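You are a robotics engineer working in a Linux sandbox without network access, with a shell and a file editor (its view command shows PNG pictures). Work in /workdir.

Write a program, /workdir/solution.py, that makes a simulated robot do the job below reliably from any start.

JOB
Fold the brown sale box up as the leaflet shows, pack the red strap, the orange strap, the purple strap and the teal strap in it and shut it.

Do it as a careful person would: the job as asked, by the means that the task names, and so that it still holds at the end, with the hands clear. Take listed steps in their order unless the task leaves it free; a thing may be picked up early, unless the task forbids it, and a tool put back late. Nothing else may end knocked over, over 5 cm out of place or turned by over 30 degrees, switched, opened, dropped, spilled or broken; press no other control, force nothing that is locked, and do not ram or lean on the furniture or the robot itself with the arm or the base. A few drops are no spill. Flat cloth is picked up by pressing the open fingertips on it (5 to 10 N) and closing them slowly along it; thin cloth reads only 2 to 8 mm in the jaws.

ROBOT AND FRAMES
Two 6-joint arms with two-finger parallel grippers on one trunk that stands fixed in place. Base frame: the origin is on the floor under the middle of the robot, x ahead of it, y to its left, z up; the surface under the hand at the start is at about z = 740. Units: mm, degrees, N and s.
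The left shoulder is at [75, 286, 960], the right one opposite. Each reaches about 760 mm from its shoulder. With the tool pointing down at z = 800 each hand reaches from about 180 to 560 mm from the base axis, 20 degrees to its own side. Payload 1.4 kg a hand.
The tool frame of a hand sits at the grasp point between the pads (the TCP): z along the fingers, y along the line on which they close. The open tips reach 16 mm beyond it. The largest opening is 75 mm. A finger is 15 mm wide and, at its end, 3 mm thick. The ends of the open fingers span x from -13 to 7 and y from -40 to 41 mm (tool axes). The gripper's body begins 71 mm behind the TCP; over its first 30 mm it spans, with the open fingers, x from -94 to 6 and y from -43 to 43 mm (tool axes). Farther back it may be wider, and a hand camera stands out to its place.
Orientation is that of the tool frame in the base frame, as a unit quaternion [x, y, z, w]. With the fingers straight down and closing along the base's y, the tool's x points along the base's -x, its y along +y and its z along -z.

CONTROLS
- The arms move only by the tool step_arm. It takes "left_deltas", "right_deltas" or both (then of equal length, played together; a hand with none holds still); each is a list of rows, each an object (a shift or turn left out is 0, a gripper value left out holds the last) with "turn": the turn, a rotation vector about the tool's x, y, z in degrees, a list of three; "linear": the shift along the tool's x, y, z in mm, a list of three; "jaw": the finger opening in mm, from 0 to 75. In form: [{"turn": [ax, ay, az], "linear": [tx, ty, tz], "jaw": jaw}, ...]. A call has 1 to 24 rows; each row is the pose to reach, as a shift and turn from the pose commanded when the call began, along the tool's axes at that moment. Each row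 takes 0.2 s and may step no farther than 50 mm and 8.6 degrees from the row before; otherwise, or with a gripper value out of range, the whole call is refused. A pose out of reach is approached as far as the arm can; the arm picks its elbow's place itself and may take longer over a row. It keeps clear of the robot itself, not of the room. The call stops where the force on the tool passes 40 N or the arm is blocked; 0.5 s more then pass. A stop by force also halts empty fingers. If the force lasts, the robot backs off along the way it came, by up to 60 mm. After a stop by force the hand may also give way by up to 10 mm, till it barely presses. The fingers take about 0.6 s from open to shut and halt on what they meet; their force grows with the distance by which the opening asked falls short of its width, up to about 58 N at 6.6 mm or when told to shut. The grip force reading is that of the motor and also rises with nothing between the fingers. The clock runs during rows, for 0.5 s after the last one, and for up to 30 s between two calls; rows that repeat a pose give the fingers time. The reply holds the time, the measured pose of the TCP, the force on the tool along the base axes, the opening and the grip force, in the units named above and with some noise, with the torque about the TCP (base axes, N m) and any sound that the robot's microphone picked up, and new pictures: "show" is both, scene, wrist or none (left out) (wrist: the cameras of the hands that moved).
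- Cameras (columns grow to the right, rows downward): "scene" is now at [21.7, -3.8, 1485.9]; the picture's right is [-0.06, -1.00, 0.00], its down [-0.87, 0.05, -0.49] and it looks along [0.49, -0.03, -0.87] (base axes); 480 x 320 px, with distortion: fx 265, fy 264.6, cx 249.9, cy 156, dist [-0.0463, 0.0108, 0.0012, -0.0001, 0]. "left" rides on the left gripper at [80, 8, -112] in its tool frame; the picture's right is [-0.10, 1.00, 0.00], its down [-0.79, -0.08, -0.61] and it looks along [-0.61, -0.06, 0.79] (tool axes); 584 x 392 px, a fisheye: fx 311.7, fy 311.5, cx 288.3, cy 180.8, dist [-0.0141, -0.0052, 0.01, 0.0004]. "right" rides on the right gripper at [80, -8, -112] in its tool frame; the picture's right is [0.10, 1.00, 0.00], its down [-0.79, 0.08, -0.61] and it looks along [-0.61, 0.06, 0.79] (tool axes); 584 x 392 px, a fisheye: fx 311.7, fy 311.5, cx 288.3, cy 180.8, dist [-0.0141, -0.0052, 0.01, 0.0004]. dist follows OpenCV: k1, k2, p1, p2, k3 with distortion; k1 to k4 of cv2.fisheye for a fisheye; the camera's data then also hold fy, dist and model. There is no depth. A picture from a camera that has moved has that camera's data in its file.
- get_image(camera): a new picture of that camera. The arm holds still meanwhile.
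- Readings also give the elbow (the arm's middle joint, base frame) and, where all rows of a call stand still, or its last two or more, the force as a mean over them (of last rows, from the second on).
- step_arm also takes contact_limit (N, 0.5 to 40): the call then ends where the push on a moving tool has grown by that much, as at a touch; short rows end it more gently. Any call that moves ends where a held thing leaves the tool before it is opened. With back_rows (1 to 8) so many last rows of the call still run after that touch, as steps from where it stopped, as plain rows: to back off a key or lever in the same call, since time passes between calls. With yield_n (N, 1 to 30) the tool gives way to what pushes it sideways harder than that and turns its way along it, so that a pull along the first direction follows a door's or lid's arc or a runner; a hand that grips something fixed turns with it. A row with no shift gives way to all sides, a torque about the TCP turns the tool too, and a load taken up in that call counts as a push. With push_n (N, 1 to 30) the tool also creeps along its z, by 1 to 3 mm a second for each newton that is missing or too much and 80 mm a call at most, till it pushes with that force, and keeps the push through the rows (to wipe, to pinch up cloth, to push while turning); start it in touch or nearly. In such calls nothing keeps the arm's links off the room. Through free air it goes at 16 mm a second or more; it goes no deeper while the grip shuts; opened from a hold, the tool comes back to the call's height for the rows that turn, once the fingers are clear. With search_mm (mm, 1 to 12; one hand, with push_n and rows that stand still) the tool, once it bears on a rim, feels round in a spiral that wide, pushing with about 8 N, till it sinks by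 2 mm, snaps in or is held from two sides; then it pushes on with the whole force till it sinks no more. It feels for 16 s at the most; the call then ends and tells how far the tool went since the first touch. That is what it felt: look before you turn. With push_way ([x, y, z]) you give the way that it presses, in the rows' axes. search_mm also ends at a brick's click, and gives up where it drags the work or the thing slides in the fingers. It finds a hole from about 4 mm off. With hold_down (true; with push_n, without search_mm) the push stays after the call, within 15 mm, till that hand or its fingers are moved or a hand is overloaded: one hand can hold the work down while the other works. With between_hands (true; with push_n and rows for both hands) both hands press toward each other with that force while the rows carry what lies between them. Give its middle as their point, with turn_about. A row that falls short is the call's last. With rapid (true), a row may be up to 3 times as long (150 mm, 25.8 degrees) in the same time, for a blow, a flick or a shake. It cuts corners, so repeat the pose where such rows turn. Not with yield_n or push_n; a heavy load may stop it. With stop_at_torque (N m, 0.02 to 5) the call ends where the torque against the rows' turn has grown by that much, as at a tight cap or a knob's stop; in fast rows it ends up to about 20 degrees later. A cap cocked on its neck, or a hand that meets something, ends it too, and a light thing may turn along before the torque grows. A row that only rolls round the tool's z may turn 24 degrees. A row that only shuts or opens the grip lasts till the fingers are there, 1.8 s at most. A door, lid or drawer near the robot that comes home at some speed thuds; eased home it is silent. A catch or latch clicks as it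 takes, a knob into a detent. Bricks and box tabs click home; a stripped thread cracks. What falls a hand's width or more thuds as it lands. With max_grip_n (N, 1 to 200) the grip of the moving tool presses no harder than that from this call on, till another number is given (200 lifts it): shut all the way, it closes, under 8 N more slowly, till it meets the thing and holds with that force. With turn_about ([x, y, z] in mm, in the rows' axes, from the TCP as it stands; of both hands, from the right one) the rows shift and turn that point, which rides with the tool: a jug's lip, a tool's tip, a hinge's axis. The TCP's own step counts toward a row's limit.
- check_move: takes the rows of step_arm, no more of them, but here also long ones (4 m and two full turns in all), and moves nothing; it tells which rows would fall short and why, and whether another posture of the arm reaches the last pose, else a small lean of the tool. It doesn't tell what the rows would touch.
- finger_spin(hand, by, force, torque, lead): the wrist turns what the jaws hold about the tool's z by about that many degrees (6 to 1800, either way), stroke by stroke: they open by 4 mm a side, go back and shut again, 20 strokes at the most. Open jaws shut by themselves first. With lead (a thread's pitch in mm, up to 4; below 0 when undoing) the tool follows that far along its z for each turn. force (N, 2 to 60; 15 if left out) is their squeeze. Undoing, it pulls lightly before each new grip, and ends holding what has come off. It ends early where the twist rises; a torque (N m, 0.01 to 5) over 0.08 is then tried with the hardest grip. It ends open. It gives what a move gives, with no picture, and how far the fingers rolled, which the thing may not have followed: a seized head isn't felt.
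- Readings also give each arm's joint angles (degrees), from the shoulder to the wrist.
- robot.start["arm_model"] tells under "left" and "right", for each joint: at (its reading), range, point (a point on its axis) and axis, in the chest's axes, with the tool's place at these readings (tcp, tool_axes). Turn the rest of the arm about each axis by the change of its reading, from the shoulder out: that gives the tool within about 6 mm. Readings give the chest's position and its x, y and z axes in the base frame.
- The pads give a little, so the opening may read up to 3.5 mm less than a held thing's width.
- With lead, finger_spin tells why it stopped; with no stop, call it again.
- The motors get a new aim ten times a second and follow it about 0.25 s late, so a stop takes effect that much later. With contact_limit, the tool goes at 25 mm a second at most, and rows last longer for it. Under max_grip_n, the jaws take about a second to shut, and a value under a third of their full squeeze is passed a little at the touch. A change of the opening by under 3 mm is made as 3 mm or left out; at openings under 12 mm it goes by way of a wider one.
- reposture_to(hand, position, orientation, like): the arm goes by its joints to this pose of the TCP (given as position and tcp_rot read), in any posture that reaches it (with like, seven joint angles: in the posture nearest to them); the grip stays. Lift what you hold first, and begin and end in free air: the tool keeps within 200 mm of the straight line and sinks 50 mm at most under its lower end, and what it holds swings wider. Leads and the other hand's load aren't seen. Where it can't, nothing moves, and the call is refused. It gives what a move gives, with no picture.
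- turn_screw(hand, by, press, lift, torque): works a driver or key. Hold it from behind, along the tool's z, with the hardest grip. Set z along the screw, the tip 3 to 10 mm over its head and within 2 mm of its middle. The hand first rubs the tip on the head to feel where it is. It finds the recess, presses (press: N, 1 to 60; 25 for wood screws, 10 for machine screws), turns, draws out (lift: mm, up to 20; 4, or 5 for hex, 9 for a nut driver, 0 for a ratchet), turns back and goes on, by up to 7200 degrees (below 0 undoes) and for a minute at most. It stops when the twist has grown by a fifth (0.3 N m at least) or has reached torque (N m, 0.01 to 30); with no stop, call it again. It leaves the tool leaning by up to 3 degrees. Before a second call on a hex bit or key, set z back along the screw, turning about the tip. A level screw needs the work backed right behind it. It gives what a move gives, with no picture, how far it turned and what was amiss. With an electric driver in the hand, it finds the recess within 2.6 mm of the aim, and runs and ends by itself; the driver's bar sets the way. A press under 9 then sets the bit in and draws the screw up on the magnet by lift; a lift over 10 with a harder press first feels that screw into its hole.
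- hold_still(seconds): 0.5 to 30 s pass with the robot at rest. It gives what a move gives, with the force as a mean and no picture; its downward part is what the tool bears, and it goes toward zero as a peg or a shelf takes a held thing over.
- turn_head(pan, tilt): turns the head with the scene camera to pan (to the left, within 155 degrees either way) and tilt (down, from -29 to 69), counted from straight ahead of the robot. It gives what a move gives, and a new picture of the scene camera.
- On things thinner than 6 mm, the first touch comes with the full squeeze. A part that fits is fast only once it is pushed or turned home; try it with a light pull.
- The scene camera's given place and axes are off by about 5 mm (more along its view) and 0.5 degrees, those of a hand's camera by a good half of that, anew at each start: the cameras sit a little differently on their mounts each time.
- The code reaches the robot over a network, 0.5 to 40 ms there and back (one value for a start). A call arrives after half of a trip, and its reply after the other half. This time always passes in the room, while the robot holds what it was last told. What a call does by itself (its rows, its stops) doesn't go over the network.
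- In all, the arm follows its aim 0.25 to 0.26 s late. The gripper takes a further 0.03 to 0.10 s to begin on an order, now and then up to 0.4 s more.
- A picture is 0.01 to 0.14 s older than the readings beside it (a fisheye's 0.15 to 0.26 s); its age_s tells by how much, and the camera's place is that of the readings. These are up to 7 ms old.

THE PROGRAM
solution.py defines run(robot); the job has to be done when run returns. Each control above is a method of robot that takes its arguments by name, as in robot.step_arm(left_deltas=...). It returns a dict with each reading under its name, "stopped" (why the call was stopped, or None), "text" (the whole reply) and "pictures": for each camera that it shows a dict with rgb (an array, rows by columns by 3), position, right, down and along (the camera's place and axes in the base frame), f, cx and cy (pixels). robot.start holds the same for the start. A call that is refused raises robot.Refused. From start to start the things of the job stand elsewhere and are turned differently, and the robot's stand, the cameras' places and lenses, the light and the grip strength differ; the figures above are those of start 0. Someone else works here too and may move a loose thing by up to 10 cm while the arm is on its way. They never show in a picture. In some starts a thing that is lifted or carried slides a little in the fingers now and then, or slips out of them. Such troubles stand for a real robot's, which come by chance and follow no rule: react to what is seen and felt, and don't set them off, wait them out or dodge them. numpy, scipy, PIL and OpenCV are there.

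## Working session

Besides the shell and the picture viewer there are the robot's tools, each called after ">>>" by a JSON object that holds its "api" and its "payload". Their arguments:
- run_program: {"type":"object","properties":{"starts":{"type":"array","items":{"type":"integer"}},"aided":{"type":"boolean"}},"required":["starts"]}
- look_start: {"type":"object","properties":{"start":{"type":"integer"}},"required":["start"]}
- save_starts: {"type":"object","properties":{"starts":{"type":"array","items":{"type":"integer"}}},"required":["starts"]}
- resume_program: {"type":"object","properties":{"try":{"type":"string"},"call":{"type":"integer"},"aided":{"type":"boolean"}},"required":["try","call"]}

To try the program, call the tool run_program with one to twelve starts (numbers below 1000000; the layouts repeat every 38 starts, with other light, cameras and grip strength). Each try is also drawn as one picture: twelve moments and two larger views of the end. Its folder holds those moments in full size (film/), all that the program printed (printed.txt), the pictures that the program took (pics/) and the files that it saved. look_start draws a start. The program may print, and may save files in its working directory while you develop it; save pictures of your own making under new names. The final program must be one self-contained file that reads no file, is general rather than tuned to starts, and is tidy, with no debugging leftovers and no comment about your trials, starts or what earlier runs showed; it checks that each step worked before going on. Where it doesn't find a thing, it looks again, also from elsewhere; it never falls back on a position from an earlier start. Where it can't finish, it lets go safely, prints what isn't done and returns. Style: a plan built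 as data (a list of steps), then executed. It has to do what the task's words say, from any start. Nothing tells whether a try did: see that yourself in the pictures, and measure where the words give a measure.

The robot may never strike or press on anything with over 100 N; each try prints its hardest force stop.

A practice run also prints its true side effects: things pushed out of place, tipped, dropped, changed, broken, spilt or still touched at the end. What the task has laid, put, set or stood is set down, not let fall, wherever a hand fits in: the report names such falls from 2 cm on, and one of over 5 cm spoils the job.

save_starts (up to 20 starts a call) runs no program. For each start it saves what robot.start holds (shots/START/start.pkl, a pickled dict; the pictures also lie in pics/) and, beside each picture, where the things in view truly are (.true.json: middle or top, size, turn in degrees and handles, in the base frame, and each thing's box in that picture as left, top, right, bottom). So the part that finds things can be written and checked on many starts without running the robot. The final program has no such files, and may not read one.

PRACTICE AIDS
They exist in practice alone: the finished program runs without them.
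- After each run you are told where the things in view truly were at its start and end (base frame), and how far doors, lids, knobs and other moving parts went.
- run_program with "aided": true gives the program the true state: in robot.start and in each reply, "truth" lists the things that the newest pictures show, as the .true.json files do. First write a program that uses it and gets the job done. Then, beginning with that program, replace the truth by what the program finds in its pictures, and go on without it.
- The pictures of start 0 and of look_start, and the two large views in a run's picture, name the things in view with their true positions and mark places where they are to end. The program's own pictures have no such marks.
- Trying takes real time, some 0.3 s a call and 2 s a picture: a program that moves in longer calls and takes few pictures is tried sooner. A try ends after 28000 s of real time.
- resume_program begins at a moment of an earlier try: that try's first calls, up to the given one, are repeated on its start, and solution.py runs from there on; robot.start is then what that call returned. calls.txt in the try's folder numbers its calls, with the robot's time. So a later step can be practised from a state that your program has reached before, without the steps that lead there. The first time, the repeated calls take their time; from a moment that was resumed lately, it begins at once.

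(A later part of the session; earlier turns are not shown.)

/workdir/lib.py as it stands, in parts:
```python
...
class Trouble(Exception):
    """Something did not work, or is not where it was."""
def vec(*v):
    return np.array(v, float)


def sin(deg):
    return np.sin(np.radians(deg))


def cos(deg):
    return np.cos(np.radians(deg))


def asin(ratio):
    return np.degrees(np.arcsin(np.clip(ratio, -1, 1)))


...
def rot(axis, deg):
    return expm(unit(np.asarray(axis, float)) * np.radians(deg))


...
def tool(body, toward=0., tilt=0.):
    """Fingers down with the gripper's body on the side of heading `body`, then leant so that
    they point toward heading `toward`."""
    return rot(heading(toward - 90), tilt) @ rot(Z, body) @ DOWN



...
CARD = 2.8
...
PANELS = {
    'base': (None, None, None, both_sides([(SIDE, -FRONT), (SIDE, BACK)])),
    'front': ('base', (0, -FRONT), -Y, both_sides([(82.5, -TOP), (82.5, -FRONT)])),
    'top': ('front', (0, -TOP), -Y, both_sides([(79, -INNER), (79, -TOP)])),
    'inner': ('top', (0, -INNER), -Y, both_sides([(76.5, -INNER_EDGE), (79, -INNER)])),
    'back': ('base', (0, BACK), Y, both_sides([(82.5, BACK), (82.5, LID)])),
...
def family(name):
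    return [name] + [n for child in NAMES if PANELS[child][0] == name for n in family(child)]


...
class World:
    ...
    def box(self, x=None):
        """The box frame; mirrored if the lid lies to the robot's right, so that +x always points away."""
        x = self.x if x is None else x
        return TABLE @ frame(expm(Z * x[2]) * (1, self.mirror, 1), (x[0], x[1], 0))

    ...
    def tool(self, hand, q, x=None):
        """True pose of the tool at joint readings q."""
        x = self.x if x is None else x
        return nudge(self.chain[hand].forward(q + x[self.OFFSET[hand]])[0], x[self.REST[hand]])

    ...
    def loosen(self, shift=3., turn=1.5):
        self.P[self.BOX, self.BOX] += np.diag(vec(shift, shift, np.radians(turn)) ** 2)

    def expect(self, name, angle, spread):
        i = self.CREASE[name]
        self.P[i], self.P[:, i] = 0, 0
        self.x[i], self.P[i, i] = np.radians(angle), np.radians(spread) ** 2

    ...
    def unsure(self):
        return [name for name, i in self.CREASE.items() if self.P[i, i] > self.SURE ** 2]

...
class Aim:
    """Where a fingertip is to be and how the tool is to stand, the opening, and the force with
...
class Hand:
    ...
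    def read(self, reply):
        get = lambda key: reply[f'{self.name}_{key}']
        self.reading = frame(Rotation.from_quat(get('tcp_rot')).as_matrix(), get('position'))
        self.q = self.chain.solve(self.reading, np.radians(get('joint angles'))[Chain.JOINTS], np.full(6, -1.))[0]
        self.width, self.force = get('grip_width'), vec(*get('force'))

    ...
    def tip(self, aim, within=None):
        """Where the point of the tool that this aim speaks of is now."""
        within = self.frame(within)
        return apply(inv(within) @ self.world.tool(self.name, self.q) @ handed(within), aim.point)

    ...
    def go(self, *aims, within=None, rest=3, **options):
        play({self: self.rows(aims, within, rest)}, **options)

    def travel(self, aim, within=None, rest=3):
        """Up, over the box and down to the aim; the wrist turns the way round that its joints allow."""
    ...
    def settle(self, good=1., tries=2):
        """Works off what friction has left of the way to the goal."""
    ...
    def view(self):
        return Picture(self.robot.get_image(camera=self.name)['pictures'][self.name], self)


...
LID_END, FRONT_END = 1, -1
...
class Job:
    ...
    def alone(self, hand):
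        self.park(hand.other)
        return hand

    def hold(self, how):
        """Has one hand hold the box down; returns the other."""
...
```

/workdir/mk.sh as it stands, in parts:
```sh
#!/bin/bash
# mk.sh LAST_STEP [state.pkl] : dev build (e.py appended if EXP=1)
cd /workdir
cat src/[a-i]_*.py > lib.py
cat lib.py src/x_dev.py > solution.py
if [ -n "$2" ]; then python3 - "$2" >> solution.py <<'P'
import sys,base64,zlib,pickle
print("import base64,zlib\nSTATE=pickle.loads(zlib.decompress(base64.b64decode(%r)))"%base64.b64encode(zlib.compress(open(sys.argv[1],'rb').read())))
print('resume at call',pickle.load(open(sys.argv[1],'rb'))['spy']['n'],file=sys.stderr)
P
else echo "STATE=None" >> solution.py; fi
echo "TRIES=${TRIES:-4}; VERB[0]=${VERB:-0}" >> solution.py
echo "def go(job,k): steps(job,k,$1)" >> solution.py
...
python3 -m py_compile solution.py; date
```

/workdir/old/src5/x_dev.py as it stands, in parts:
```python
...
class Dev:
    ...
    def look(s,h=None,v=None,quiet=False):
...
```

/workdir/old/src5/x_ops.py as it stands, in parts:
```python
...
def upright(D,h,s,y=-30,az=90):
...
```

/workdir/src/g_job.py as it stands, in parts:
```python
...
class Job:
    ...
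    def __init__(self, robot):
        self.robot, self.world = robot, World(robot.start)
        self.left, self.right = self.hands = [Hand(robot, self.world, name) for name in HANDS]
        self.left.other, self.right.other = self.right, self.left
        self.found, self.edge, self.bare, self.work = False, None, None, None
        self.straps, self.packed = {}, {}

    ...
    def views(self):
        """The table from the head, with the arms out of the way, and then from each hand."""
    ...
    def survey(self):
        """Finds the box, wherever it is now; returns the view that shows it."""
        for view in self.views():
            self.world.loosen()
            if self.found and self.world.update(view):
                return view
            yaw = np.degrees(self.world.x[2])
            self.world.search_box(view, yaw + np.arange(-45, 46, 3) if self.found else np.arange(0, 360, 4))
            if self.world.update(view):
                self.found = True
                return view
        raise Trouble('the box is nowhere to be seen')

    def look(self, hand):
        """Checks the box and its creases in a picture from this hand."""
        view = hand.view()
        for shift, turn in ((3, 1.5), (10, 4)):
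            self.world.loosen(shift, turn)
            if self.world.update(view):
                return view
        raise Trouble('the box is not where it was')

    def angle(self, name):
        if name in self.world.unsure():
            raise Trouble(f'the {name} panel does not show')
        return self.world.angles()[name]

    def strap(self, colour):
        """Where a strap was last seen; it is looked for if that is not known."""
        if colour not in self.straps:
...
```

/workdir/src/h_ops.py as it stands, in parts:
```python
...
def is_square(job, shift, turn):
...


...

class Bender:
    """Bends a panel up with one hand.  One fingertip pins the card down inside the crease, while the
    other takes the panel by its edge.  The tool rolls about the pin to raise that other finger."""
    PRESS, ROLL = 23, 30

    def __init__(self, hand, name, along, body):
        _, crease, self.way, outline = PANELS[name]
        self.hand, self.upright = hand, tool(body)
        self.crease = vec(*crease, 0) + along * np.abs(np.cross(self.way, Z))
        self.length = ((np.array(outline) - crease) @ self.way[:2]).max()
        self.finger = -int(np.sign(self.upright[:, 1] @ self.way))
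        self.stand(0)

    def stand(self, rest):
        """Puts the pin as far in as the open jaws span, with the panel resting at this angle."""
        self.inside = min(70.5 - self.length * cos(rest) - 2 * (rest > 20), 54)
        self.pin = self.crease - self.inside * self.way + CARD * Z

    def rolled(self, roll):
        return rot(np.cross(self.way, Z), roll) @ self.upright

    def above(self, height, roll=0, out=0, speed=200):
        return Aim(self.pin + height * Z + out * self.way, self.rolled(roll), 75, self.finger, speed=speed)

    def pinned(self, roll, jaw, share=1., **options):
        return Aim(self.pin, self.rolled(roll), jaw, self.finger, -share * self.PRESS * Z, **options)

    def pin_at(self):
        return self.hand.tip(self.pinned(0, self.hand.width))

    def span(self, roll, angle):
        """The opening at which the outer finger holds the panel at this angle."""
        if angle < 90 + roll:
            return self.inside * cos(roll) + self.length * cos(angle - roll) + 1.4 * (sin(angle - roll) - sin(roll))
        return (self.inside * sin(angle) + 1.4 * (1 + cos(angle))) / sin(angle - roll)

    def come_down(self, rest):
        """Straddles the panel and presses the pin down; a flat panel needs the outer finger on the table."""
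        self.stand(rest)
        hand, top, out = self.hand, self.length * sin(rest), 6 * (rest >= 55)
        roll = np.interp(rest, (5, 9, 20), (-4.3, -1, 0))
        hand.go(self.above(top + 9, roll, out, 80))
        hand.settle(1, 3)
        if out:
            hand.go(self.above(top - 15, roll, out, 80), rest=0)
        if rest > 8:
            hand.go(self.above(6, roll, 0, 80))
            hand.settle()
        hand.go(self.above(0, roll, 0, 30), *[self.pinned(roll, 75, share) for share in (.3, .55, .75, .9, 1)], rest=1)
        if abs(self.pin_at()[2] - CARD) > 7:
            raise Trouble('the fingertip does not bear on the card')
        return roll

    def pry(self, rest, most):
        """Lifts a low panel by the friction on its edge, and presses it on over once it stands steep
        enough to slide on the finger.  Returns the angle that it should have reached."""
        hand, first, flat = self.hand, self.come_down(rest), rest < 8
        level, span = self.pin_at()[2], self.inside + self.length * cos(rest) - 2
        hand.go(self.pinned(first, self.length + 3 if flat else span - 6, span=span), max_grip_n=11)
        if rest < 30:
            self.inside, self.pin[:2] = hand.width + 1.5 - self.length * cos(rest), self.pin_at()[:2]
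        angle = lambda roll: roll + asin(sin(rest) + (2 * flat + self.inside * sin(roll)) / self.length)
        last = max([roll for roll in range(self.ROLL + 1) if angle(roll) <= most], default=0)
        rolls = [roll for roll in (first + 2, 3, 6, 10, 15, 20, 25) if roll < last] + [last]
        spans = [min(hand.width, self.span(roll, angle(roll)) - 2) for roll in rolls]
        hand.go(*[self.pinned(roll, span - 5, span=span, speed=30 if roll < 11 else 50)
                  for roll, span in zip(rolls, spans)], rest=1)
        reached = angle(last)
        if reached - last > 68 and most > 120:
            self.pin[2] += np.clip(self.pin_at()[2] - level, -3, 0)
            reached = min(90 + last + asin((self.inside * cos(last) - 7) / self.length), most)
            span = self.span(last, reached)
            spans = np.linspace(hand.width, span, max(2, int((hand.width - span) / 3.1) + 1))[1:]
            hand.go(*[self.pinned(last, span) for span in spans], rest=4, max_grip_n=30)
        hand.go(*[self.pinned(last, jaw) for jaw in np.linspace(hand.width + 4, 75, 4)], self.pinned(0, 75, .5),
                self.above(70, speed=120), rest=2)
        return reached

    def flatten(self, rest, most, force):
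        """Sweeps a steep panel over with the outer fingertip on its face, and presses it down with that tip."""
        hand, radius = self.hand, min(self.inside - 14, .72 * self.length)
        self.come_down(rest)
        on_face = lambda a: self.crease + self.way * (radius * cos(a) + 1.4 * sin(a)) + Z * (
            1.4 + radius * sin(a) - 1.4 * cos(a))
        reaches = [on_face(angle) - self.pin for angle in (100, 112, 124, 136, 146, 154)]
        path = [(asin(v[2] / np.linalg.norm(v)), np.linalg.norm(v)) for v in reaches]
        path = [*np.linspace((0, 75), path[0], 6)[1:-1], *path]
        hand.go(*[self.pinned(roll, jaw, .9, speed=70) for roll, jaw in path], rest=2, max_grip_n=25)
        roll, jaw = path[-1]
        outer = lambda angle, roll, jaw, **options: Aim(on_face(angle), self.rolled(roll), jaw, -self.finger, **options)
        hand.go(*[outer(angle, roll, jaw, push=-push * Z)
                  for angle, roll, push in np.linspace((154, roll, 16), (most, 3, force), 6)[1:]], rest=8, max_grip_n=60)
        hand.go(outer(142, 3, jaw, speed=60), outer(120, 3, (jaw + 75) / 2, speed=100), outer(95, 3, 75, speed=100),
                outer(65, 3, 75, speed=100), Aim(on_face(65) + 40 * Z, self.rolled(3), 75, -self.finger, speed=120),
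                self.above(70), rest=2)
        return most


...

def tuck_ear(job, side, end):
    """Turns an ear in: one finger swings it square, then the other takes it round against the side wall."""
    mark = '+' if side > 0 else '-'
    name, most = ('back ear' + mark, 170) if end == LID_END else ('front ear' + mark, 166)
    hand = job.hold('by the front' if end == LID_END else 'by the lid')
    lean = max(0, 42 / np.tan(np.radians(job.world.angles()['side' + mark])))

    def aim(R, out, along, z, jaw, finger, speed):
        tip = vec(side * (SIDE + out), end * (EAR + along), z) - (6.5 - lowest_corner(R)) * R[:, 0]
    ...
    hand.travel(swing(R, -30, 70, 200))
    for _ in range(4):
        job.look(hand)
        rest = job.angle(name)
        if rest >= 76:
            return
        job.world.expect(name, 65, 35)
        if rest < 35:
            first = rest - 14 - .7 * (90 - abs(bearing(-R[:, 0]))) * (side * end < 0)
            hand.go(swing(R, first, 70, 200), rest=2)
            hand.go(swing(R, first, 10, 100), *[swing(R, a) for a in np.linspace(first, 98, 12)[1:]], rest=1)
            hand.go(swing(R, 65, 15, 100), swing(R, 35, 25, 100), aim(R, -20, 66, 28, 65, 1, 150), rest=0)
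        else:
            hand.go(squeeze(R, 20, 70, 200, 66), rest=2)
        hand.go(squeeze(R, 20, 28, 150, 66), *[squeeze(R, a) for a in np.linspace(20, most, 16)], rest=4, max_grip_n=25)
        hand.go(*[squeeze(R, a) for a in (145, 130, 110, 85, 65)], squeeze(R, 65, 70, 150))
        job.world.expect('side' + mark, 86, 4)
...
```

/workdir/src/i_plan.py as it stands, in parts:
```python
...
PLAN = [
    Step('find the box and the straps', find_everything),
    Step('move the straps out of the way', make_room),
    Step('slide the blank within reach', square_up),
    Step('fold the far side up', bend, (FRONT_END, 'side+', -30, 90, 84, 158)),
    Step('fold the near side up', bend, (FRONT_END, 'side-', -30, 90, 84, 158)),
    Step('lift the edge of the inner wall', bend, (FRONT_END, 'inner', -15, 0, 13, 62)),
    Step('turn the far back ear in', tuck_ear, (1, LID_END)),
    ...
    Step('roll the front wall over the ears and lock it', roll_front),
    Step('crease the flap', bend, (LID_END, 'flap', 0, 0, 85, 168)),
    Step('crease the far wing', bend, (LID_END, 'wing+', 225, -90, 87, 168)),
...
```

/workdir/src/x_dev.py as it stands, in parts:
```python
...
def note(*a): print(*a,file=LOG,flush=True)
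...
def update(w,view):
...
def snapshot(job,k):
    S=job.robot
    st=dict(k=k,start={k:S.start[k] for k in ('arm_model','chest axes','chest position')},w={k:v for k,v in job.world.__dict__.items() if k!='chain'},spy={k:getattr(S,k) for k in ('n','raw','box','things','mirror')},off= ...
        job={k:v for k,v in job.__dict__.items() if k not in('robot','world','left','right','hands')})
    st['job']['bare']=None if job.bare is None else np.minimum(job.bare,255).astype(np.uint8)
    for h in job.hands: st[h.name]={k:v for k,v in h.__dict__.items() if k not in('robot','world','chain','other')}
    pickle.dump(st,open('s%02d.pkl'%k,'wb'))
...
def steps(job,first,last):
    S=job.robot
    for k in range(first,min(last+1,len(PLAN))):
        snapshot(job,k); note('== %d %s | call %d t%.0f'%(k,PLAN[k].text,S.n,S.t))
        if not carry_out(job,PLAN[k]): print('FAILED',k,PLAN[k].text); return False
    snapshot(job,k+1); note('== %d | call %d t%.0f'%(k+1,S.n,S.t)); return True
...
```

```bash
cd /workdir && python3 - <<'P'
import re
s=open('src/h_ops.py').read()
a=s.index('class Bender:'); b=s.index('def tuck_ear(')
new='''class Bender:
    """Bends a panel up with one hand.  One fingertip pins the card down inside the crease, while the
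    other takes the panel by its edge.  The tool rolls about the pin to raise that other finger."""
    PRESS, ROLL = 23, 30

    def __init__(self, hand, name, along, body):
        _, crease, self.way, outline = PANELS[name]
        self.hand, self.upright = hand, tool(body)
        self.crease = vec(*crease, 0) + along * np.abs(np.cross(self.way, Z))
        self.length = ((np.array(outline) - crease) @ self.way[:2]).max()
        self.finger, self.radius = -int(np.sign(self.upright[:, 1] @ self.way)), .73 * self.length
        self.stand(0)

    def stand(self, rest):
        """Puts the pin as far in as the open jaws span, with the panel resting at this angle."""
        self.inside = min(70.5 - self.length * cos(rest) - 2 * (rest > 20), 54)
        self.pin = self.crease - self.inside * self.way + CARD * Z

    def rolled(self, roll):
        return rot(np.cross(self.way, Z), roll) @ self.upright

    def above(self, height, roll=0, out=0, speed=200):
        return Aim(self.pin + height * Z + out * self.way, self.rolled(roll), 75, self.finger, speed=speed)

    def pinned(self, roll, jaw, share=1., **options):
        return Aim(self.pin, self.rolled(roll), jaw, self.finger, -share * self.PRESS * Z, **options)

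    def on_face(self, angle):
        """A place on the outside of the panel, when that stands at this angle."""
        return self.crease + CARD / 2 * Z + rot(np.cross(self.way, Z), angle) @ (self.radius * self.way - CARD / 2 * Z)

    def outer(self, angle, roll, jaw, up=0, **options):
        return Aim(self.on_face(angle) + up * Z, self.rolled(roll), jaw, -self.finger, **options)

    def pin_at(self):
        return self.hand.tip(self.pinned(0, self.hand.width))

    def span(self, roll, angle):
        """The opening at which the outer finger holds the panel at this angle."""
        if angle < 90 + roll:
            return self.inside * cos(roll) + self.length * cos(angle - roll) + 1.4 * (sin(angle - roll) - sin(roll))
        return (self.inside * sin(angle) + 1.4 * (1 + cos(angle))) / sin(angle - roll)

    def come_down(self, rest):
        """Straddles the panel and presses the pin down; a flat panel needs the outer finger on the table."""
        self.stand(rest)
        hand, top, out = self.hand, self.length * sin(rest), 6 * (rest >= 55)
        roll = np.interp(rest, (5, 9, 20), (-4.3, -1, 0))
        hand.go(self.above(top + 9, roll, out, 80))
        hand.settle(1, 3)
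        if out:
            hand.go(self.above(top - 15, roll, out, 80), rest=0)
        if rest > 8:
            hand.go(self.above(6, roll, 0, 80))
            hand.settle()
        hand.go(self.above(0, roll, 0, 30), *[self.pinned(roll, 75, share) for share in (.3, .55, .75, .9, 1)], rest=1)
        if abs(self.pin_at()[2] - CARD) > 7:
            raise Trouble('the fingertip does not bear on the card')
        return roll

    def pry(self, rest, most):
        """Lifts a low panel by the friction on its edge; returns the roll and the angle that it ends at."""
        hand, first, flat = self.hand, self.come_down(rest), rest < 8
        span = self.inside + self.length * cos(rest) - 2
        hand.go(self.pinned(first, self.length + 3 if flat else span - 6, span=span), max_grip_n=11)
        if rest < 30:
            self.inside, self.pin[:2] = hand.width + 1.5 - self.length * cos(rest), self.pin_at()[:2]
        angle = lambda roll: roll + asin(sin(rest) + (2 * flat + self.inside * sin(roll)) / self.length)
        last = max([roll for roll in range(self.ROLL + 1) if angle(roll) <= most], default=0)
        rolls = [roll for roll in (first + 2, 3, 6, 10, 15, 20, 25) if roll < last] + [last]
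        spans = [min(hand.width, self.span(roll, angle(roll)) - 2) for roll in rolls]
        hand.go(*[self.pinned(roll, span - 5, span=span, speed=30 if roll < 11 else 50)
                  for roll, span in zip(rolls, spans)], rest=1)
        return last, angle(last)

    def close_over(self, roll, most):
        """Shuts the jaws on a panel that stands steep enough to slide on the finger; returns its angle."""
        reached = min(90 + roll + asin((self.inside * cos(roll) - 7) / self.length), most)
        span = self.span(roll, reached)
        spans = np.linspace(self.hand.width, span, max(2, int((self.hand.width - span) / 3.1) + 1))[1:]
        self.hand.go(*[self.pinned(roll, span) for span in spans], rest=4, max_grip_n=30)
        return reached

    def release(self, roll):
        self.hand.go(*[self.pinned(roll, jaw) for jaw in np.linspace(self.hand.width + 4, 75, 4)],
                     self.pinned(0, 75, .5), self.above(70, speed=120), rest=2)

    def lay_over(self, rest):
        """Sweeps a steep panel over with the outer fingertip on its face; returns the roll and the opening."""
        self.come_down(rest)
        self.radius = min(self.inside - 14, .72 * self.length)
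        reaches = [self.on_face(angle) - self.pin for angle in (100, 112, 124, 136, 146, 154)]
        path = [(asin(v[2] / np.linalg.norm(v)), np.linalg.norm(v)) for v in reaches]
        path = [*np.linspace((0, 75), path[0], 6)[1:-1], *path]
        self.hand.go(*[self.pinned(roll, jaw, .9, speed=70) for roll, jaw in path], rest=2, max_grip_n=25)
        return path[-1]

    def press(self, stages, jaw):
        """Presses the panel down with the outer fingertip, by stages of angle, roll and force, and lets it up."""
        self.hand.go(*[self.outer(angle, roll, jaw, push=-force * Z) for angle, roll, force in stages], rest=8, max_grip_n=60)
        self.hand.go(self.outer(142, 3, jaw, speed=60), self.outer(120, 3, (jaw + 75) / 2, speed=100),
                     *[self.outer(angle, 3, 75, up, speed=100) for angle, up in ((95, 0), (65, 0), (65, 40))],
                     self.above(70), rest=2)


def strokes(job, bender, name, wanted):
    """Yields the angle that a panel rests at, before each stroke, till that is as wanted."""
    bender.hand.travel(bender.above(70))
    for _ in range(10):
        job.look(bender.hand)
        rest = job.angle(name)
        if rest >= wanted:
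            return
        if not is_square(job, 35, 12):
            raise Trouble('the box has slid away')
        job.world.expect(name, rest + 25, 25)
        yield rest
    raise Trouble(f'the {name} panel does not stay up')


def fold_side(job, name):
    """Pries a side up and sweeps it over flat, while the other hand holds the box."""
    hand, force = job.hold('by the lid'), 16
    bender = Bender(hand, name, -30, 90)
    for rest in strokes(job, bender, name, 84):
        if rest < 45:
            roll, reached = bender.pry(rest, 90)
            if reached < 52:
                bender.release(roll)
                job.world.expect(name, 14, 10)
                continue
            jaw, angles = hand.width, np.linspace(reached + 10, 140, 7)
            path = zip(angles, np.maximum(np.linspace(roll, -roll, 8)[1:], 3))
        else:
            jaw, beside = 50, np.degrees(np.arccos(min((bender.length * cos(rest) + 10) / bender.radius, .8)))
            out = bender.outer(beside, 3, jaw).tip + max(0, bender.length * cos(rest) - 19) * bender.way
            hand.go(*[Aim(out + up * Z, bender.rolled(3), jaw, -bender.finger, speed=120) for up in (40, 0)], rest=0)
            path = [(angle, 3) for angle in np.linspace(beside + 10, 140, 7)]
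        hand.go(*[bender.outer(angle, roll, jaw, speed=70) for angle, roll in path], rest=0, max_grip_n=60)
        bender.press(np.linspace((148, 3, 4), (156, 3, force), 4), jaw)
        force = min(force + 5, 26)
        job.world.expect(name, 82, 12)
        for ear in family(name)[1:]:
            job.world.expect(ear, -10, 8)


def bend(job, end, name, along, body, wanted, most):
    """Bends a panel, by up to `most` degrees, till it rests at the wanted angle or more."""
    bender, force = Bender(job.alone(job.hand(end)), name, along, body), 15
    for rest in strokes(job, bender, name, wanted):
        if rest < 55:
            roll, reached = bender.pry(rest, most)
            if reached - roll > 68 and most > 120:
                reached = bender.close_over(roll, most)
            bender.release(roll)
            job.world.expect(name, max(rest, .5 * reached), 15)
        else:
            roll, jaw = bender.lay_over(rest)
            bender.press(np.linspace((154, roll, 16), (most, 3, force), 6)[1:], jaw)
            force = min(force + 4, 27)
            job.world.expect(name, 85, 12)


'''
s=s[:a]+new+s[b:]
s=s.replace("first = rest - 14 -","first = min(rest, -15) - 14 -")
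open('src/h_ops.py','w').write(s)
p=open('src/i_plan.py').read()
p=p.replace("bend, (FRONT_END, 'side+', -30, 90, 84, 158)","fold_side, ('side+',)").replace("bend, (FRONT_END, 'side-', -30, 90, 84, 158)","fold_side, ('side-',)")
open('src/i_plan.py','w').write(p)
d=open('src/x_dev.py').read()
d=d.replace("snapshot(job,k); note('== %d %s | call %d t%.0f'%(k,PLAN[k].text,S.n,S.t))","snapshot(job,k); note('== %d %s | call %d t%.0f'%(k,PLAN[k].text,S.n,S.t),'edge %s work %s'%(job.edge,job.work) if k==1 else '')")
open('src/x_dev.py','w').write(d)
P
TRIES=1 ./mk.sh 11 runs/080_start1/s03.pkl
```

```text
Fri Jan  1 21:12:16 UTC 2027resume at call 54
```

>>> {"api": "resume_program", "payload": {"try": "080_start1", "call": 54, "aided": true}}

```text
start 1: the program ran to its end; ended at 179 s after 37 calls; force stops 0; side effects: sale box lid is still touched; picture: runs/081_start1/film.png
truly, at the start (base frame, mm): brown sale box middle [390.0, -96.0, 741.0], turned 1.0 degrees; red strap middle [642.0, 340.0, 750.0], turned 92.0 degrees; brown sale box inside top [390.0, -94.0, 743.0], turned 1.0 degrees; orange strap middle [520.0, 357.0, 750.0], turned -107.0 degrees; purple strap middle [430.0, -369.0, 750.0], turned 40.0 degrees; teal strap middle [517.0, -411.0, 750.0], turned 61.0 degrees; brown sale box left lid wing middle [289.0, 122.0, 741.0], turned to 0.0 degrees (shut 90.0, open 0.0); brown sale box lid middle [385.0, 121.0, 741.0], turned to 0.0 degrees (shut 90.0, open 0.0); brown sale box left back ear middle [282.0, 12.0, 741.0], turned to 0.0 degrees (shut 90.0, open 0.0); brown sale box back wall middle [387.0, 15.0, 741.0], turned to -0.0 degrees (shut 90.0, open 0.0); brown sale box left front ear middle [287.0, -211.0,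 741.0], turned to -0.0 degrees (shut 90.0, open 0.0); brown sale box front wall middle [393.0, -207.0, 741.0], turned to -0.0 degrees (shut 90.0, open 0.0); brown sale box wall top middle [394.0, -235.0, 741.0], turned to -0.0 degrees (shut 90.0, open 0.0); brown sale box inner wall middle [395.0, -263.0, 741.0], turned to 0.0 degrees (shut 90.0, open 0.0); brown sale box lid flap middle [382.0, 222.0, 741.0], turned to 0.0 degrees (shut 90.0, open 0.0); brown sale box left side middle [284.0, -99.0, 741.0], turned to -0.0 degrees (shut 90.0, open 0.0)
truly, at the end (base frame, mm): brown sale box middle [388.0, -97.0, 742.0], turned 1.0 degrees; brown sale box inside top [388.0, -95.0, 743.0], turned 1.0 degrees; purple strap middle [525.0, -319.0, 750.0], turned 48.0 degrees; teal strap middle [517.0, -411.0, 750.0], turned 61.0 degrees; brown sale box back wall middle [387.0, 14.0, 741.0], turned to -0.0 degrees (shut 90.0, open 0.0); brown sale box lid middle [385.0, 120.0, 741.0], turned to 0.0 degrees (shut 90.0, open 0.0); brown sale box right side middle [492.0, -96.0, 752.0], turned to 24.4 degrees (shut 90.0, open 0.0); brown sale box right back ear middle [491.0, 15.0, 752.0], turned to 0.0 degrees (shut 90.0, open 0.0); brown sale box left back ear middle [281.0, 12.0, 742.0], turned to 1.2 degrees (shut 90.0, open 0.0); brown sale box right front ear middle [494.0, -208.0, 752.0], turned to -0.1 degrees (shut 90.0, open 0.0); brown sale box left lid wing middle [289.0, 122.0, 742.0], turned to 0.1 degrees (shut 90.0, open 0.0); brown sale box right lid wing middle [481.0, 125.0, 742.0], turned to 0.1 degrees (shut 90.0, open 0.0); brown sale box front wall middle [390.0, -208.0, 742.0], turned to 0.4 degrees (shut 90.0, open 0.0); brown sale box lid flap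 middle [384.0, 222.0, 741.0], turned to 0.0 degrees (shut 90.0, open 0.0); brown sale box wall top middle [390.0, -236.0, 742.0], turned to 0.0 degrees (shut 90.0, open 0.0); brown sale box left side middle [282.0, -99.0, 742.0], turned to 0.0 degrees (shut 90.0, open 0.0)
truly, parts that move: brown sale box left lid wing turns from 90 (shut) to 0 (open) degrees: 0 at the start, 0 to 0.1 on the way, 0.1 at the end; brown sale box lid turns from 90 (shut) to 0 (open) degrees: 0 at the start, 0 to 0.2 on the way, 0 at the end; brown sale box left back ear turns from 90 (shut) to 0 (open) degrees: 0 at the start, 0 to 1.3 on the way, 1.2 at the end; brown sale box back wall turns from 90 (shut) to 0 (open) degrees: -0 at the start, -0.1 to -0 on the way, -0 at the end; brown sale box left front ear turns from 90 (shut) to 0 (open) degrees: -0 at the start, -0 to -0 on the way, -0 at the end; brown sale box front wall turns from 90 (shut) to 0 (open) degrees: -0 at the start, -0.1 to 0.4 on the way, 0.4 at the end; brown sale box wall top turns from 90 (shut) to 0 (open) degrees: -0 at the start, -0.1 to -0 on the way, 0 at the end; brown sale box inner wall turns from 90 (shut) to 0 (open) degrees: 0 at the start, 0 to 0 on the way, 0 at the end
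Trouble in "fold the far side up": the side+ panel does not show
FAILED 3 fold the far side up
```

```bash
cd /workdir && cat runs/081_start1/log.txt; ls runs/081_start1/pics
```

```text
== 3 fold the far side up | call 54 t100 
  v0 l 1.00 box [398.1 -98.4   1.2] err [ 8.1 -2.4  0.2]   
    60 l d[-1.4  3.7 -0.2] F[-2.  2. 20.] w75 g0 
  v1 r 0.99 box [399.1 -98.    1.7] err [ 9.1 -2.   0.7]   
    64 r d[-0.7  0.  -0.1] F[-3.  1. 25.] w74 g0 
    65 r d[ 6.7  1.4 -1.5] F[ 1.  0. 22.] w63 g11 
    66 r d[-5.9 -1.3 -2.8] F[ 2.  1. 21.] w55 g0 S+ 2
  v2 r 0.95/0.98 box [401.  -99.4   1.6] err [10.  -3.4 -0.4] S+ 5(2)  
    73 r d[ 1.8  0.7 -1. ] F[-8. -2. 24.] w74 g0 
    74 r d[11.9  1.6 -1.9] F[-1. -0. 20.] w56 g10 
    75 r d[-1.8 -0.7 -3.2] F[ 2.  1. 21.] w50 g3 S+ 36
    76 r d[ 1.  -2.7  1.1] F[1. 0. 0.] w75 g0 S+ 13
  v3 r 1.00/0.98 box [400.7 -99.2   1.5] err [10.7 -3.2  0.5] S+ 12(13)  
    85 r d[-2.5  1.  -2.5] F[ 1.  0. 26.] w75 g0 
    86 r d[-2.5  2.  -1.9] F[ 3. -0. 20.] w70 g7 
    87 r d[ 1.6 -2.5 -3. ] F[ 3.  1. 19.] w57 g1 S+ 54
    88 r d[-1.7 -2.4 -1.5] F[ 4.  2. -1.] w57 g0 S+ 24
    89 r d[-14.6  -1.4 -16.2] F[ 4.  1. 14.] w57 g0 
  v4 r 0.76/0.76 box [ 399.9 -100.1    0.8] err [11.9 -3.1 -0.2] S+ ?(24) FE+ ?(-0) BE+ ?(0)  
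Trouble in "fold the far side up": the side+ panel does not show
FAILED 3 fold the far side up
069_right.json
069_right.png
073_left.json
073_left.png
080_right.json
080_right.png
087_right.json
087_right.png
098_right.json
098_right.png
115_right.json
115_right.png
```

```bash
cd /workdir && python3 - <<'P'
s=open('src/h_ops.py').read()
s=s.replace("    PRESS, ROLL = 23, 30\n","    PRESS = 23\n")
s=s.replace("def pry(self, rest, most):","def pry(self, rest, most, farthest=30):")
s=s.replace("range(self.ROLL + 1)","range(farthest + 1)")
s=s.replace("(first + 2, 3, 6, 10, 15, 20, 25) if","(first + 2, 3, 6, *range(10, farthest, 5)) if")
a=s.index("        if rest < 45:\n            roll, reached = bender.pry(rest, 90)"); b=s.index("        bender.press(np.linspace((148")
s=s[:a]+'''        if rest < 45:
            roll, reached = bender.pry(rest, 125, 44)
            bender.release(roll)
            job.world.expect(name, .45 * reached, 12)
            continue
        beside = bender.outer(rest, 3, 50).tip + (14 * cos(rest) + 9) * bender.way
        hand.go(*[Aim(beside + up * Z, bender.rolled(3), 50, -bender.finger, speed=120) for up in (35, 0)],
                *[bender.outer(angle, 3, 50, speed=70) for angle in np.linspace(rest + 5, 140, 7)], rest=0, max_grip_n=60)
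'''+s[b:]
s=s.replace("(156, 3, force), 4), jaw)","(156, 3, force), 4), 50)")
open('src/h_ops.py','w').write(s)
j=open('src/g_job.py').read()
j=j.replace('''        view = hand.view()
        for shift, turn in''','''        view = self.seen = hand.view()
        for shift, turn in''')
j=j.replace('''        for view in self.views():
            self.world.loosen()
''','''        for view in self.views():
            self.seen = view
            self.world.loosen()
''')
j=j.replace('''    def angle(self, name):
        if name in self.world.unsure():
''','''    def angle(self, name):
        """The angle of a crease in the last view, also if that is far from what was expected."""
        if name in self.world.unsure():
            self.world.expect(name, 50, 35)
            self.world.update(self.seen)
        if name in self.world.unsure():
''')
j=j.replace("self.found, self.edge, self.bare, self.work = False, None, None, None","self.found, self.seen, self.edge, self.bare, self.work = False, None, None, None, None")
open('src/g_job.py','w').write(j)
d=open('src/x_dev.py').read()
d=d.replace("not in('robot','world','left','right','hands')","not in('robot','world','left','right','hands','seen')")
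open('src/x_dev.py','w').write(d)
P
TRIES=1 ./mk.sh 11 runs/080_start1/s03.pkl
```

```text
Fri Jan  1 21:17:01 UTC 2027resume at call 54
```

>>> {"api": "resume_program", "payload": {"try": "080_start1", "call": 54, "aided": true}}

```text
start 1: the program ran to its end; ended at 261 s after 75 calls; force stops 0; side effects: sale box lid is still touched; picture: runs/082_start1/film.png
truly, at the start (base frame, mm): brown sale box middle [390.0, -96.0, 741.0], turned 1.0 degrees; red strap middle [642.0, 340.0, 750.0], turned 92.0 degrees; brown sale box inside top [390.0, -94.0, 743.0], turned 1.0 degrees; orange strap middle [520.0, 357.0, 750.0], turned -107.0 degrees; purple strap middle [430.0, -369.0, 750.0], turned 40.0 degrees; teal strap middle [517.0, -411.0, 750.0], turned 61.0 degrees; brown sale box left lid wing middle [289.0, 122.0, 741.0], turned to 0.0 degrees (shut 90.0, open 0.0); brown sale box lid middle [385.0, 121.0, 741.0], turned to 0.0 degrees (shut 90.0, open 0.0); brown sale box left back ear middle [282.0, 12.0, 741.0], turned to 0.0 degrees (shut 90.0, open 0.0); brown sale box back wall middle [387.0, 15.0, 741.0], turned to -0.0 degrees (shut 90.0, open 0.0); brown sale box left front ear middle [287.0, -211.0, 741.0], turned to -0.0 degrees (shut 90.0, open 0.0); brown sale box front wall middle [393.0, -207.0, 741.0], turned to -0.0 degrees (shut 90.0, open 0.0); brown sale box wall top middle [394.0, -235.0, 741.0], turned to -0.0 degrees (shut 90.0, open 0.0); brown sale box inner wall middle [395.0, -263.0, 741.0], turned to 0.0 degrees (shut 90.0, open 0.0); brown sale box lid flap middle [382.0, 222.0, 741.0], turned to 0.0 degrees (shut 90.0, open 0.0); brown sale box left side middle [284.0, -99.0, 741.0], turned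 to -0.0 degrees (shut 90.0, open 0.0)
truly, at the end (base frame, mm): brown sale box middle [376.0, -101.0, 742.0], turned -3.0 degrees; brown sale box inside top [376.0, -99.0, 743.0], turned -3.0 degrees; purple strap middle [525.0, -319.0, 750.0], turned 48.0 degrees; teal strap middle [517.0, -411.0, 750.0], turned 61.0 degrees; brown sale box back wall middle [382.0, 10.0, 741.0], turned to -0.0 degrees (shut 90.0, open 0.0); brown sale box lid middle [387.0, 116.0, 741.0], turned to 0.0 degrees (shut 90.0, open 0.0); brown sale box right side middle [469.0, -106.0, 763.0], turned to 62.8 degrees (shut 90.0, open 0.0); brown sale box right back ear middle [474.0, 5.0, 763.0], turned to -0.0 degrees (shut 90.0, open 0.0); brown sale box right front ear middle [464.0, -218.0, 763.0], turned to -0.0 degrees (shut 90.0, open 0.0); brown sale box right lid wing middle [483.0, 114.0, 742.0], turned to 0.1 degrees (shut 90.0, open 0.0); brown sale box left back ear middle [276.0, 15.0, 742.0], turned to 1.4 degrees (shut 90.0, open 0.0); brown sale box left lid wing middle [291.0, 124.0, 742.0], turned to 0.1 degrees (shut 90.0, open 0.0); brown sale box front wall middle [371.0, -212.0, 742.0], turned to 0.0 degrees (shut 90.0, open 0.0); brown sale box lid flap middle [392.0, 217.0, 741.0], turned to 0.0 degrees (shut 90.0, open 0.0); brown sale box wall top middle [370.0, -240.0, 742.0], turned to 0.2 degrees (shut 90.0, open 0.0); brown sale box inner wall middle [368.0, -268.0, 742.0], turned to 0.1 degrees (shut 90.0, open 0.0)
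truly, parts that move: brown sale box left lid wing turns from 90 (shut) to 0 (open) degrees: 0 at the start, 0 to 0.1 on the way, 0.1 at the end; brown sale box lid turns from 90 (shut) to 0 (open) degrees: 0 at the start, 0 to 0 on the way, 0 at the end; brown sale box left back ear turns from 90 (shut) to 0 (open) degrees: 0 at the start, 0 to 1.4 on the way, 1.4 at the end; brown sale box back wall turns from 90 (shut) to 0 (open) degrees: -0 at the start, -0 to -0 on the way, -0 at the end; brown sale box left front ear turns from 90 (shut) to 0 (open) degrees: -0 at the start, -0 to -0 on the way, -0 at the end; brown sale box front wall turns from 90 (shut) to 0 (open) degrees: -0 at the start, -0.2 to 0.2 on the way, 0 at the end; brown sale box wall top turns from 90 (shut) to 0 (open) degrees: -0 at the start, -0 to 0.2 on the way, 0.2 at the end; brown sale box inner wall turns from 90 (shut) to 0 (open) degrees: 0 at the start, 0 to 0.1 on the way, 0.1 at the end
Trouble in "fold the far side up": the side+ panel does not stay up
FAILED 3 fold the far side up
```

```bash
cd /workdir && cat $(ls -d runs/* | tail -1)/log.txt
```

```text
== 3 fold the far side up | call 54 t100 
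  v0 l 1.00 box [398.1 -98.8   1.2] err [ 8.1 -2.8  0.2]   
    61 l d[ 0.3  3.6 -0.6] F[-2.  1. 19.] w75 g0 
  v1 r 0.99 box [399.3 -98.1   1.8] err [ 9.3 -2.1  0.8]   
    68 r d[ 1.5  1.9 -0.7] F[-4.  0. 25.] w74 g0 
    69 r d[ 7.7  3.1 -1.8] F[ 2.  0. 22.] w62 g12 
    70 r d[-6.6 -1.4 -3.1] F[ 0.  1. 22.] w49 g0 S+ 4
  v2 r 0.98/0.99 box [401.  -99.3   1.5] err [11.  -3.3  0.5] S+ 7(4)  
    77 r d[ 0.2  0.3 -2.7] F[-8. -2. 25.] w74 g0 
    78 r d[ 0.7  2.  -1.9] F[ 1.  1. 20.] w67 g7 
   !! stop 79 stopped in row 15 (right hand): the held thing left the tool; the commanded
    82 r d[ 3.3 -2.7 -2.9] F[ 5. -3. 17.] w49 g0 S+ 24
  v3 r 0.95/0.98 box [ 399.5 -100.1    1. ] err [10.5 -3.1  0. ] S+ 26(24)  
    90 r d[-2.4 -0.7 -2.6] F[ 4.  3. 25.] w75 g0 
    91 r d[-1.3  1.7 -2. ] F[ 3.  1. 21.] w67 g9 
    92 r d[ 7.5 -2.3 -2.5] F[ 8. -2. 17.] w44 g8 S+ 80
    93 r d[ 3.8 -5.1 -0.6] F[ 0. -1. -1.] w75 g0 S+ 40
  v4 r 0.97/0.99 box [400.1 -99.7   0.9] err [11.1 -1.7 -0.1] S+ 42(40)  
    102 r d[ 1.7  1.9 -2.5] F[-0. -0. 24.] w75 g0 
    103 r d[ 2.1  3.6 -1.8] F[ 2.  0. 22.] w61 g3 S+ 46
    104 r d[-0.4  1.2 -3.1] F[ 5. -0. 15.] w19 g0 S+ 125
    105 r d[ 3.1 -2.4 -0.8] F[ 0. -0. -1.] w74 g0 S+ 63
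  v5 r 0.97/0.99 box [ 400.3 -100.5    0.8] err [11.3 -2.5 -0.2] S+ 64(63)  
    107 r d[20.4 -0.5  6.4] F[ 7.  0. -1.] w51 g1 S+ 98
    108 r d[25.1  6.4 -8.7] F[ 7.  0. 11.] w51 g4 S+ 101
    109 r d[ 0.1 -1.   1.7] F[-5. -2. -0.] w75 g0 box-3-1-1° S+ 63
  v6 r 1.00/1.00 box [ 397.9 -101.4   -0.1] err [11.9 -2.4 -0.1] S+ 65(63) FE+ ?(0) BE+ ?(-0)  
    111 r d[19.4 -0.6  8.8] F[ 6.  1. -0.] w50 g1 S+ 98
    112 r d[ 21.8   5.4 -10.5] F[ 6. -1. 16.] w51 g4 S+ 104
    113 r d[ 2.1 -0.4  2.2] F[-4. -2.  1.] w75 g0 box-3+0-1° S+ 63
  v7 r 0.92/0.96 box [ 396.2 -102.2   -0.7] err [13.2 -3.2  0.3] S+ 66(63) FE+ ?(0) BE+ ?(-0)  
    115 r d[19.2 -0.2  8. ] F[ 7.  3. -1.] w50 g2 S+ 98
    116 r d[ 20.4   5.3 -11.9] F[ 7. -1. 20.] w51 g5 S+ 106
    117 r d[ 1.6 -1.5 -0.2] F[-4. -2. -1.] w75 g0 S+ 63
  v8 r 0.97/0.97 box [ 393.5 -102.9   -1.4] err [12.5 -2.9 -0.4] S+ 66(63) FE+ ?(0) BE+ ?(-0)  
    119 r d[19.6  0.6  6.8] F[6. 1. 1.] w50 g2 S+ 97
    120 r d[ 20.4   4.8 -11.5] F[ 8.  0. 20.] w51 g5 S+ 107
    121 r d[ 0.8 -0.   3.3] F[-3. -2.  0.] w75 g0 S+ 63
  v9 r 0.98/1.00 box [ 392.  -103.7   -2. ] err [13.  -2.7 -0. ] S+ 67(63) FE+ ?(0) BE+ ?(-0)  
    123 r d[18.9  0.1  9.7] F[8. 2. 1.] w50 g2 S+ 97
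    124 r d[ 19.9   6.1 -11.7] F[ 4. -0. 21.] w51 g5 S+ 108
    125 r d[-0.1 -1.8 -0. ] F[-4. -3.  1.] w75 g0 S+ 63
  v10 r 1.00/0.99 box [ 390.  -104.    -2.7] err [13.  -3.   0.3] S+ 67(63) FE+ ?(0) BE+ ?(-0)  
    127 r d[19.1 -0.1  9.2] F[5. 1. 0.] w50 g1 S+ 97
    128 r d[ 20.1   6.3 -12. ] F[ 7.  1. 20.] w51 g5 S+ 107
    129 r d[ 1.8 -0.7  2.2] F[-5. -2. -0.] w74 g0 S+ 63
Trouble in "fold the far side up": the side+ panel does not stay up
FAILED 3 fold the far side up
```

```bash
cd /workdir && python3 - <<'P'
s=open('src/h_ops.py').read()
s=s.replace("def pry(self, rest, most, farthest=30):","def pry(self, rest, most):")
s=s.replace("range(farthest + 1)","range(self.roll + 1)").replace("*range(10, farthest, 5)","*range(10, self.roll, 5)")
s=s.replace('''    def __init__(self, hand, name, along, body):
        _, crease, self.way, outline = PANELS[name]
        self.hand, self.upright = hand, tool(body)
''','''    def __init__(self, hand, name, along, body, roll, inward=0):
        _, crease, self.way, outline = PANELS[name]
        self.hand, self.name, self.upright, self.roll, self.inward = hand, name, tool(body), roll, inward
''')
s=s.replace("self.finger, self.radius = -int(np.sign(self.upright[:, 1] @ self.way)), .73 * self.length","self.finger = -int(np.sign(self.upright[:, 1] @ self.way))")
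s=s.replace('''        self.pin = self.crease - self.inside * self.way + CARD * Z

''','''        self.pin, self.radius = self.crease - self.inside * self.way + CARD * Z, min(self.inside - 14, .72 * self.length)

''')
s=s.replace("        self.radius = min(self.inside - 14, .72 * self.length)\n","")
s=s.replace('''        self.hand.go(*[self.outer(angle, roll, jaw, push=-force * Z) for angle, roll, force in stages], rest=8, max_grip_n=60)
''','''        self.hand.go(*[self.outer(angle, roll, jaw, push=-force * Z - self.inward * self.way)
                       for angle, roll, force in stages], rest=8, max_grip_n=60)
''')
a=s.index("def strokes("); b=s.index("def tuck_ear(")
s=s[:a]+'''def bend(job, bender, wanted, most):
    """Bends a panel, by up to `most` degrees, till it rests at the wanted angle or more."""
    name, force = bender.name, 15
    bender.hand.travel(bender.above(70))
    for _ in range(10):
        job.look(bender.hand)
        rest = job.angle(name)
        if rest >= wanted:
            return
        if not is_square(job, 35, 12):
            raise Trouble('the box has slid away')
        job.world.expect(name, rest + 25, 25)
        if rest < 55:
            roll, reached = bender.pry(rest, most)
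            if reached - roll > 68 and most > 120:
                reached = bender.close_over(roll, most)
            bender.release(roll)
            job.world.expect(name, max(rest, .5 * reached), 15)
        else:
            roll, jaw = bender.lay_over(rest)
            bender.press(np.linspace((154, roll, 16), (most, 3, force), 6)[1:], jaw)
            force = min(force + 4, 27)
            job.world.expect(name, 85, 12)
            for ear in family(name)[1:]:
                job.world.expect(ear, -10, 8)
    raise Trouble(f'the {name} panel does not stay up')


def fold_side(job, name):
    bend(job, Bender(job.hold('by the lid'), name, -30, 90, roll=44, inward=5), 84, 156)


def lift_inner_wall(job):
    bend(job, Bender(job.alone(job.hand(FRONT_END)), 'inner', -15, 0, roll=30), 13, 62)


def crease_on_lid(job, name, along, body, wanted, most):
    bend(job, Bender(job.alone(job.hand(LID_END)), name, along, body, roll=44), wanted, most)


'''+s[b:]
open('src/h_ops.py','w').write(s)
p=open('src/i_plan.py').read()
p=p.replace("bend, (FRONT_END, 'inner', -15, 0, 13, 62))","lift_inner_wall)").replace("bend, (LID_END, ","crease_on_lid, (")
open('src/i_plan.py','w').write(p)
P
TRIES=1 ./mk.sh 11 runs/080_start1/s03.pkl
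```

```text
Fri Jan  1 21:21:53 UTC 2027resume at call 54
```

>>> {"api": "resume_program", "payload": {"try": "080_start1", "call": 54, "aided": true}}

```text
start 1: the program ran to its end; ended at 206 s after 51 calls; force stops 0; side effects: sale box lid is still touched; picture: runs/083_start1/film.png
truly, at the start (base frame, mm): brown sale box middle [390.0, -96.0, 741.0], turned 1.0 degrees; red strap middle [642.0, 340.0, 750.0], turned 92.0 degrees; brown sale box inside top [390.0, -94.0, 743.0], turned 1.0 degrees; orange strap middle [520.0, 357.0, 750.0], turned -107.0 degrees; purple strap middle [430.0, -369.0, 750.0], turned 40.0 degrees; teal strap middle [517.0, -411.0, 750.0], turned 61.0 degrees; brown sale box left lid wing middle [289.0, 122.0, 741.0], turned to 0.0 degrees (shut 90.0, open 0.0); brown sale box lid middle [385.0, 121.0, 741.0], turned to 0.0 degrees (shut 90.0, open 0.0); brown sale box left back ear middle [282.0, 12.0, 741.0], turned to 0.0 degrees (shut 90.0, open 0.0); brown sale box back wall middle [387.0, 15.0, 741.0], turned to -0.0 degrees (shut 90.0, open 0.0); brown sale box left front ear middle [287.0, -211.0, 741.0], turned to -0.0 degrees (shut 90.0, open 0.0); brown sale box front wall middle [393.0, -207.0, 741.0], turned to -0.0 degrees (shut 90.0, open 0.0); brown sale box wall top middle [394.0, -235.0, 741.0], turned to -0.0 degrees (shut 90.0, open 0.0); brown sale box inner wall middle [395.0, -263.0, 741.0], turned to 0.0 degrees (shut 90.0, open 0.0); brown sale box lid flap middle [382.0, 222.0, 741.0], turned to 0.0 degrees (shut 90.0, open 0.0); brown sale box left side middle [284.0, -99.0, 741.0], turned to -0.0 degrees (shut 90.0, open 0.0)
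truly, at the end (base frame, mm): brown sale box middle [383.0, -96.0, 742.0], turned 0.0 degrees; brown sale box inside top [383.0, -95.0, 743.0], turned 0.0 degrees; purple strap middle [525.0, -319.0, 750.0], turned 48.0 degrees; teal strap middle [517.0, -411.0, 750.0], turned 61.0 degrees; brown sale box back wall middle [383.0, 15.0, 741.0], turned to -0.0 degrees (shut 90.0, open 0.0); brown sale box lid middle [382.0, 121.0, 741.0], turned to 0.0 degrees (shut 90.0, open 0.0); brown sale box right side middle [471.0, -96.0, 765.0], turned to 73.7 degrees (shut 90.0, open 0.0); brown sale box right back ear middle [471.0, 15.0, 765.0], turned to -0.6 degrees (shut 90.0, open 0.0); brown sale box right front ear middle [472.0, -209.0, 765.0], turned to -0.6 degrees (shut 90.0, open 0.0); brown sale box right lid wing middle [478.0, 124.0, 742.0], turned to 0.1 degrees (shut 90.0, open 0.0); brown sale box left back ear middle [277.0, 14.0, 742.0], turned to 0.0 degrees (shut 90.0, open 0.0); brown sale box left lid wing middle [286.0, 124.0, 742.0], turned to 0.1 degrees (shut 90.0, open 0.0); brown sale box front wall middle [383.0, -208.0, 742.0], turned to 0.0 degrees (shut 90.0, open 0.0); brown sale box lid flap middle [382.0, 222.0, 742.0], turned to 0.0 degrees (shut 90.0, open 0.0); brown sale box wall top middle [383.0, -236.0, 742.0], turned to -0.0 degrees (shut 90.0, open 0.0); brown sale box inner wall middle [383.0, -263.0, 742.0], turned to 0.0 degrees (shut 90.0, open 0.0)
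truly, parts that move: brown sale box left lid wing turns from 90 (shut) to 0 (open) degrees: 0 at the start, 0 to 0.1 on the way, 0.1 at the end; brown sale box lid turns from 90 (shut) to 0 (open) degrees: 0 at the start, 0 to 0 on the way, 0 at the end; brown sale box left back ear turns from 90 (shut) to 0 (open) degrees: 0 at the start, 0 to 0 on the way, 0 at the end; brown sale box back wall turns from 90 (shut) to 0 (open) degrees: -0 at the start, -0 to -0 on the way, -0 at the end; brown sale box left front ear turns from 90 (shut) to 0 (open) degrees: -0 at the start, -0 to -0 on the way, -0 at the end; brown sale box front wall turns from 90 (shut) to 0 (open) degrees: -0 at the start, -0 to -0 on the way, 0 at the end; brown sale box wall top turns from 90 (shut) to 0 (open) degrees: -0 at the start, -0 to -0 on the way, -0 at the end; brown sale box inner wall turns from 90 (shut) to 0 (open) degrees: 0 at the start, 0 to 0 on the way, 0 at the end
Trouble in "fold the far side up": the side+ panel does not show
FAILED 3 fold the far side up
```

```bash
cd /workdir && cat $(ls -d runs/* | tail -1)/log.txt
```

```text
== 3 fold the far side up | call 54 t100 
  v0 l 1.00 box [398.  -98.6   1.2] err [ 8.  -2.6  0.2]   
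    60 l d[-1.   2.9 -0.4] F[-0.  1. 20.] w75 g0 
  v1 r 0.99 box [399.  -98.3   1.7] err [ 9.  -2.3  0.7]   
    67 r d[-1.   1.9 -0. ] F[-7. -2. 24.] w74 g0 
    68 r d[ 9.2  2.1 -1.4] F[ 1.  0. 20.] w60 g12 
    69 r d[-6.8 -1.7 -3. ] F[-0.  0. 23.] w51 g0 S+ 5
  v2 r 0.95/0.98 box [401.6 -99.3   1.5] err [10.6 -3.3 -0.5] S+ 9(5)  
    77 r d[-1.3  1.2 -1.8] F[ 0.  0. 25.] w75 g0 
    78 r d[-0.9  2.  -1.4] F[ 1.  1. 23.] w68 g12 S+ 7
    79 r d[ 3.8 -1.9 -2.4] F[ 5. -1. 19.] w52 g3 S+ 57
    80 r d[ 3.4 -4.1  0.8] F[-0.  1. -2.] w75 g0 S+ 25
  v3 r 0.95/0.95 box [400.1 -99.    1.3] err [10.1 -3.   0.3] S+ 25(25)  
    89 r d[-3.3 -0.8 -1.8] F[ 0. -0. 25.] w75 g0 
    90 r d[-2.7  1.  -1.3] F[ 1. -0. 20.] w68 g9 
    91 r d[ 5.9 -1.9 -2.2] F[ 6.  0. 18.] w44 g8 S+ 86
    92 r d[ 3.4 -3.9 -0.8] F[ 1.  1. -1.] w75 g0 S+ 42
  v4 r 1.00/1.00 box [400.4 -99.3   1.2] err [10.4 -3.3  0.2] S+ 43(42)  
    97 r d[-1.7  0.6 -1.6] F[ 1.  0. 25.] w75 g0 
    98 r d[-1.1  0.7 -1.6] F[-3. -3. 21.] w62 g2 S+ 51
   !! stop 99 stopped in row 14 (right hand): the held thing left the tool; the commanded
    102 r d[-2.2 -2.8 -3.8] F[ 1. -1. 23.] w15 g0 box-7+0-1° S+ 131
    103 r d[-3.2 -3.2 -5.7] F[ 1. -1. 23.] w15 g0 box-7+0-1° 
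    104 r d[ 4.4 -1.6  0.1] F[ 0. -0. -2.] w75 g0 box-7+0-1° S+ 74
  v5 r 1.00/1.00 box [394.2 -99.4  -0.1] err [11.2 -3.4 -0.1] S+ ?(74)  
  v6 r 1.00/1.00 box [394.5 -99.4  -0.1] err [11.5 -3.4 -0.1] S+ ?(74)  
Trouble in "fold the far side up": the side+ panel does not show
FAILED 3 fold the far side up
```

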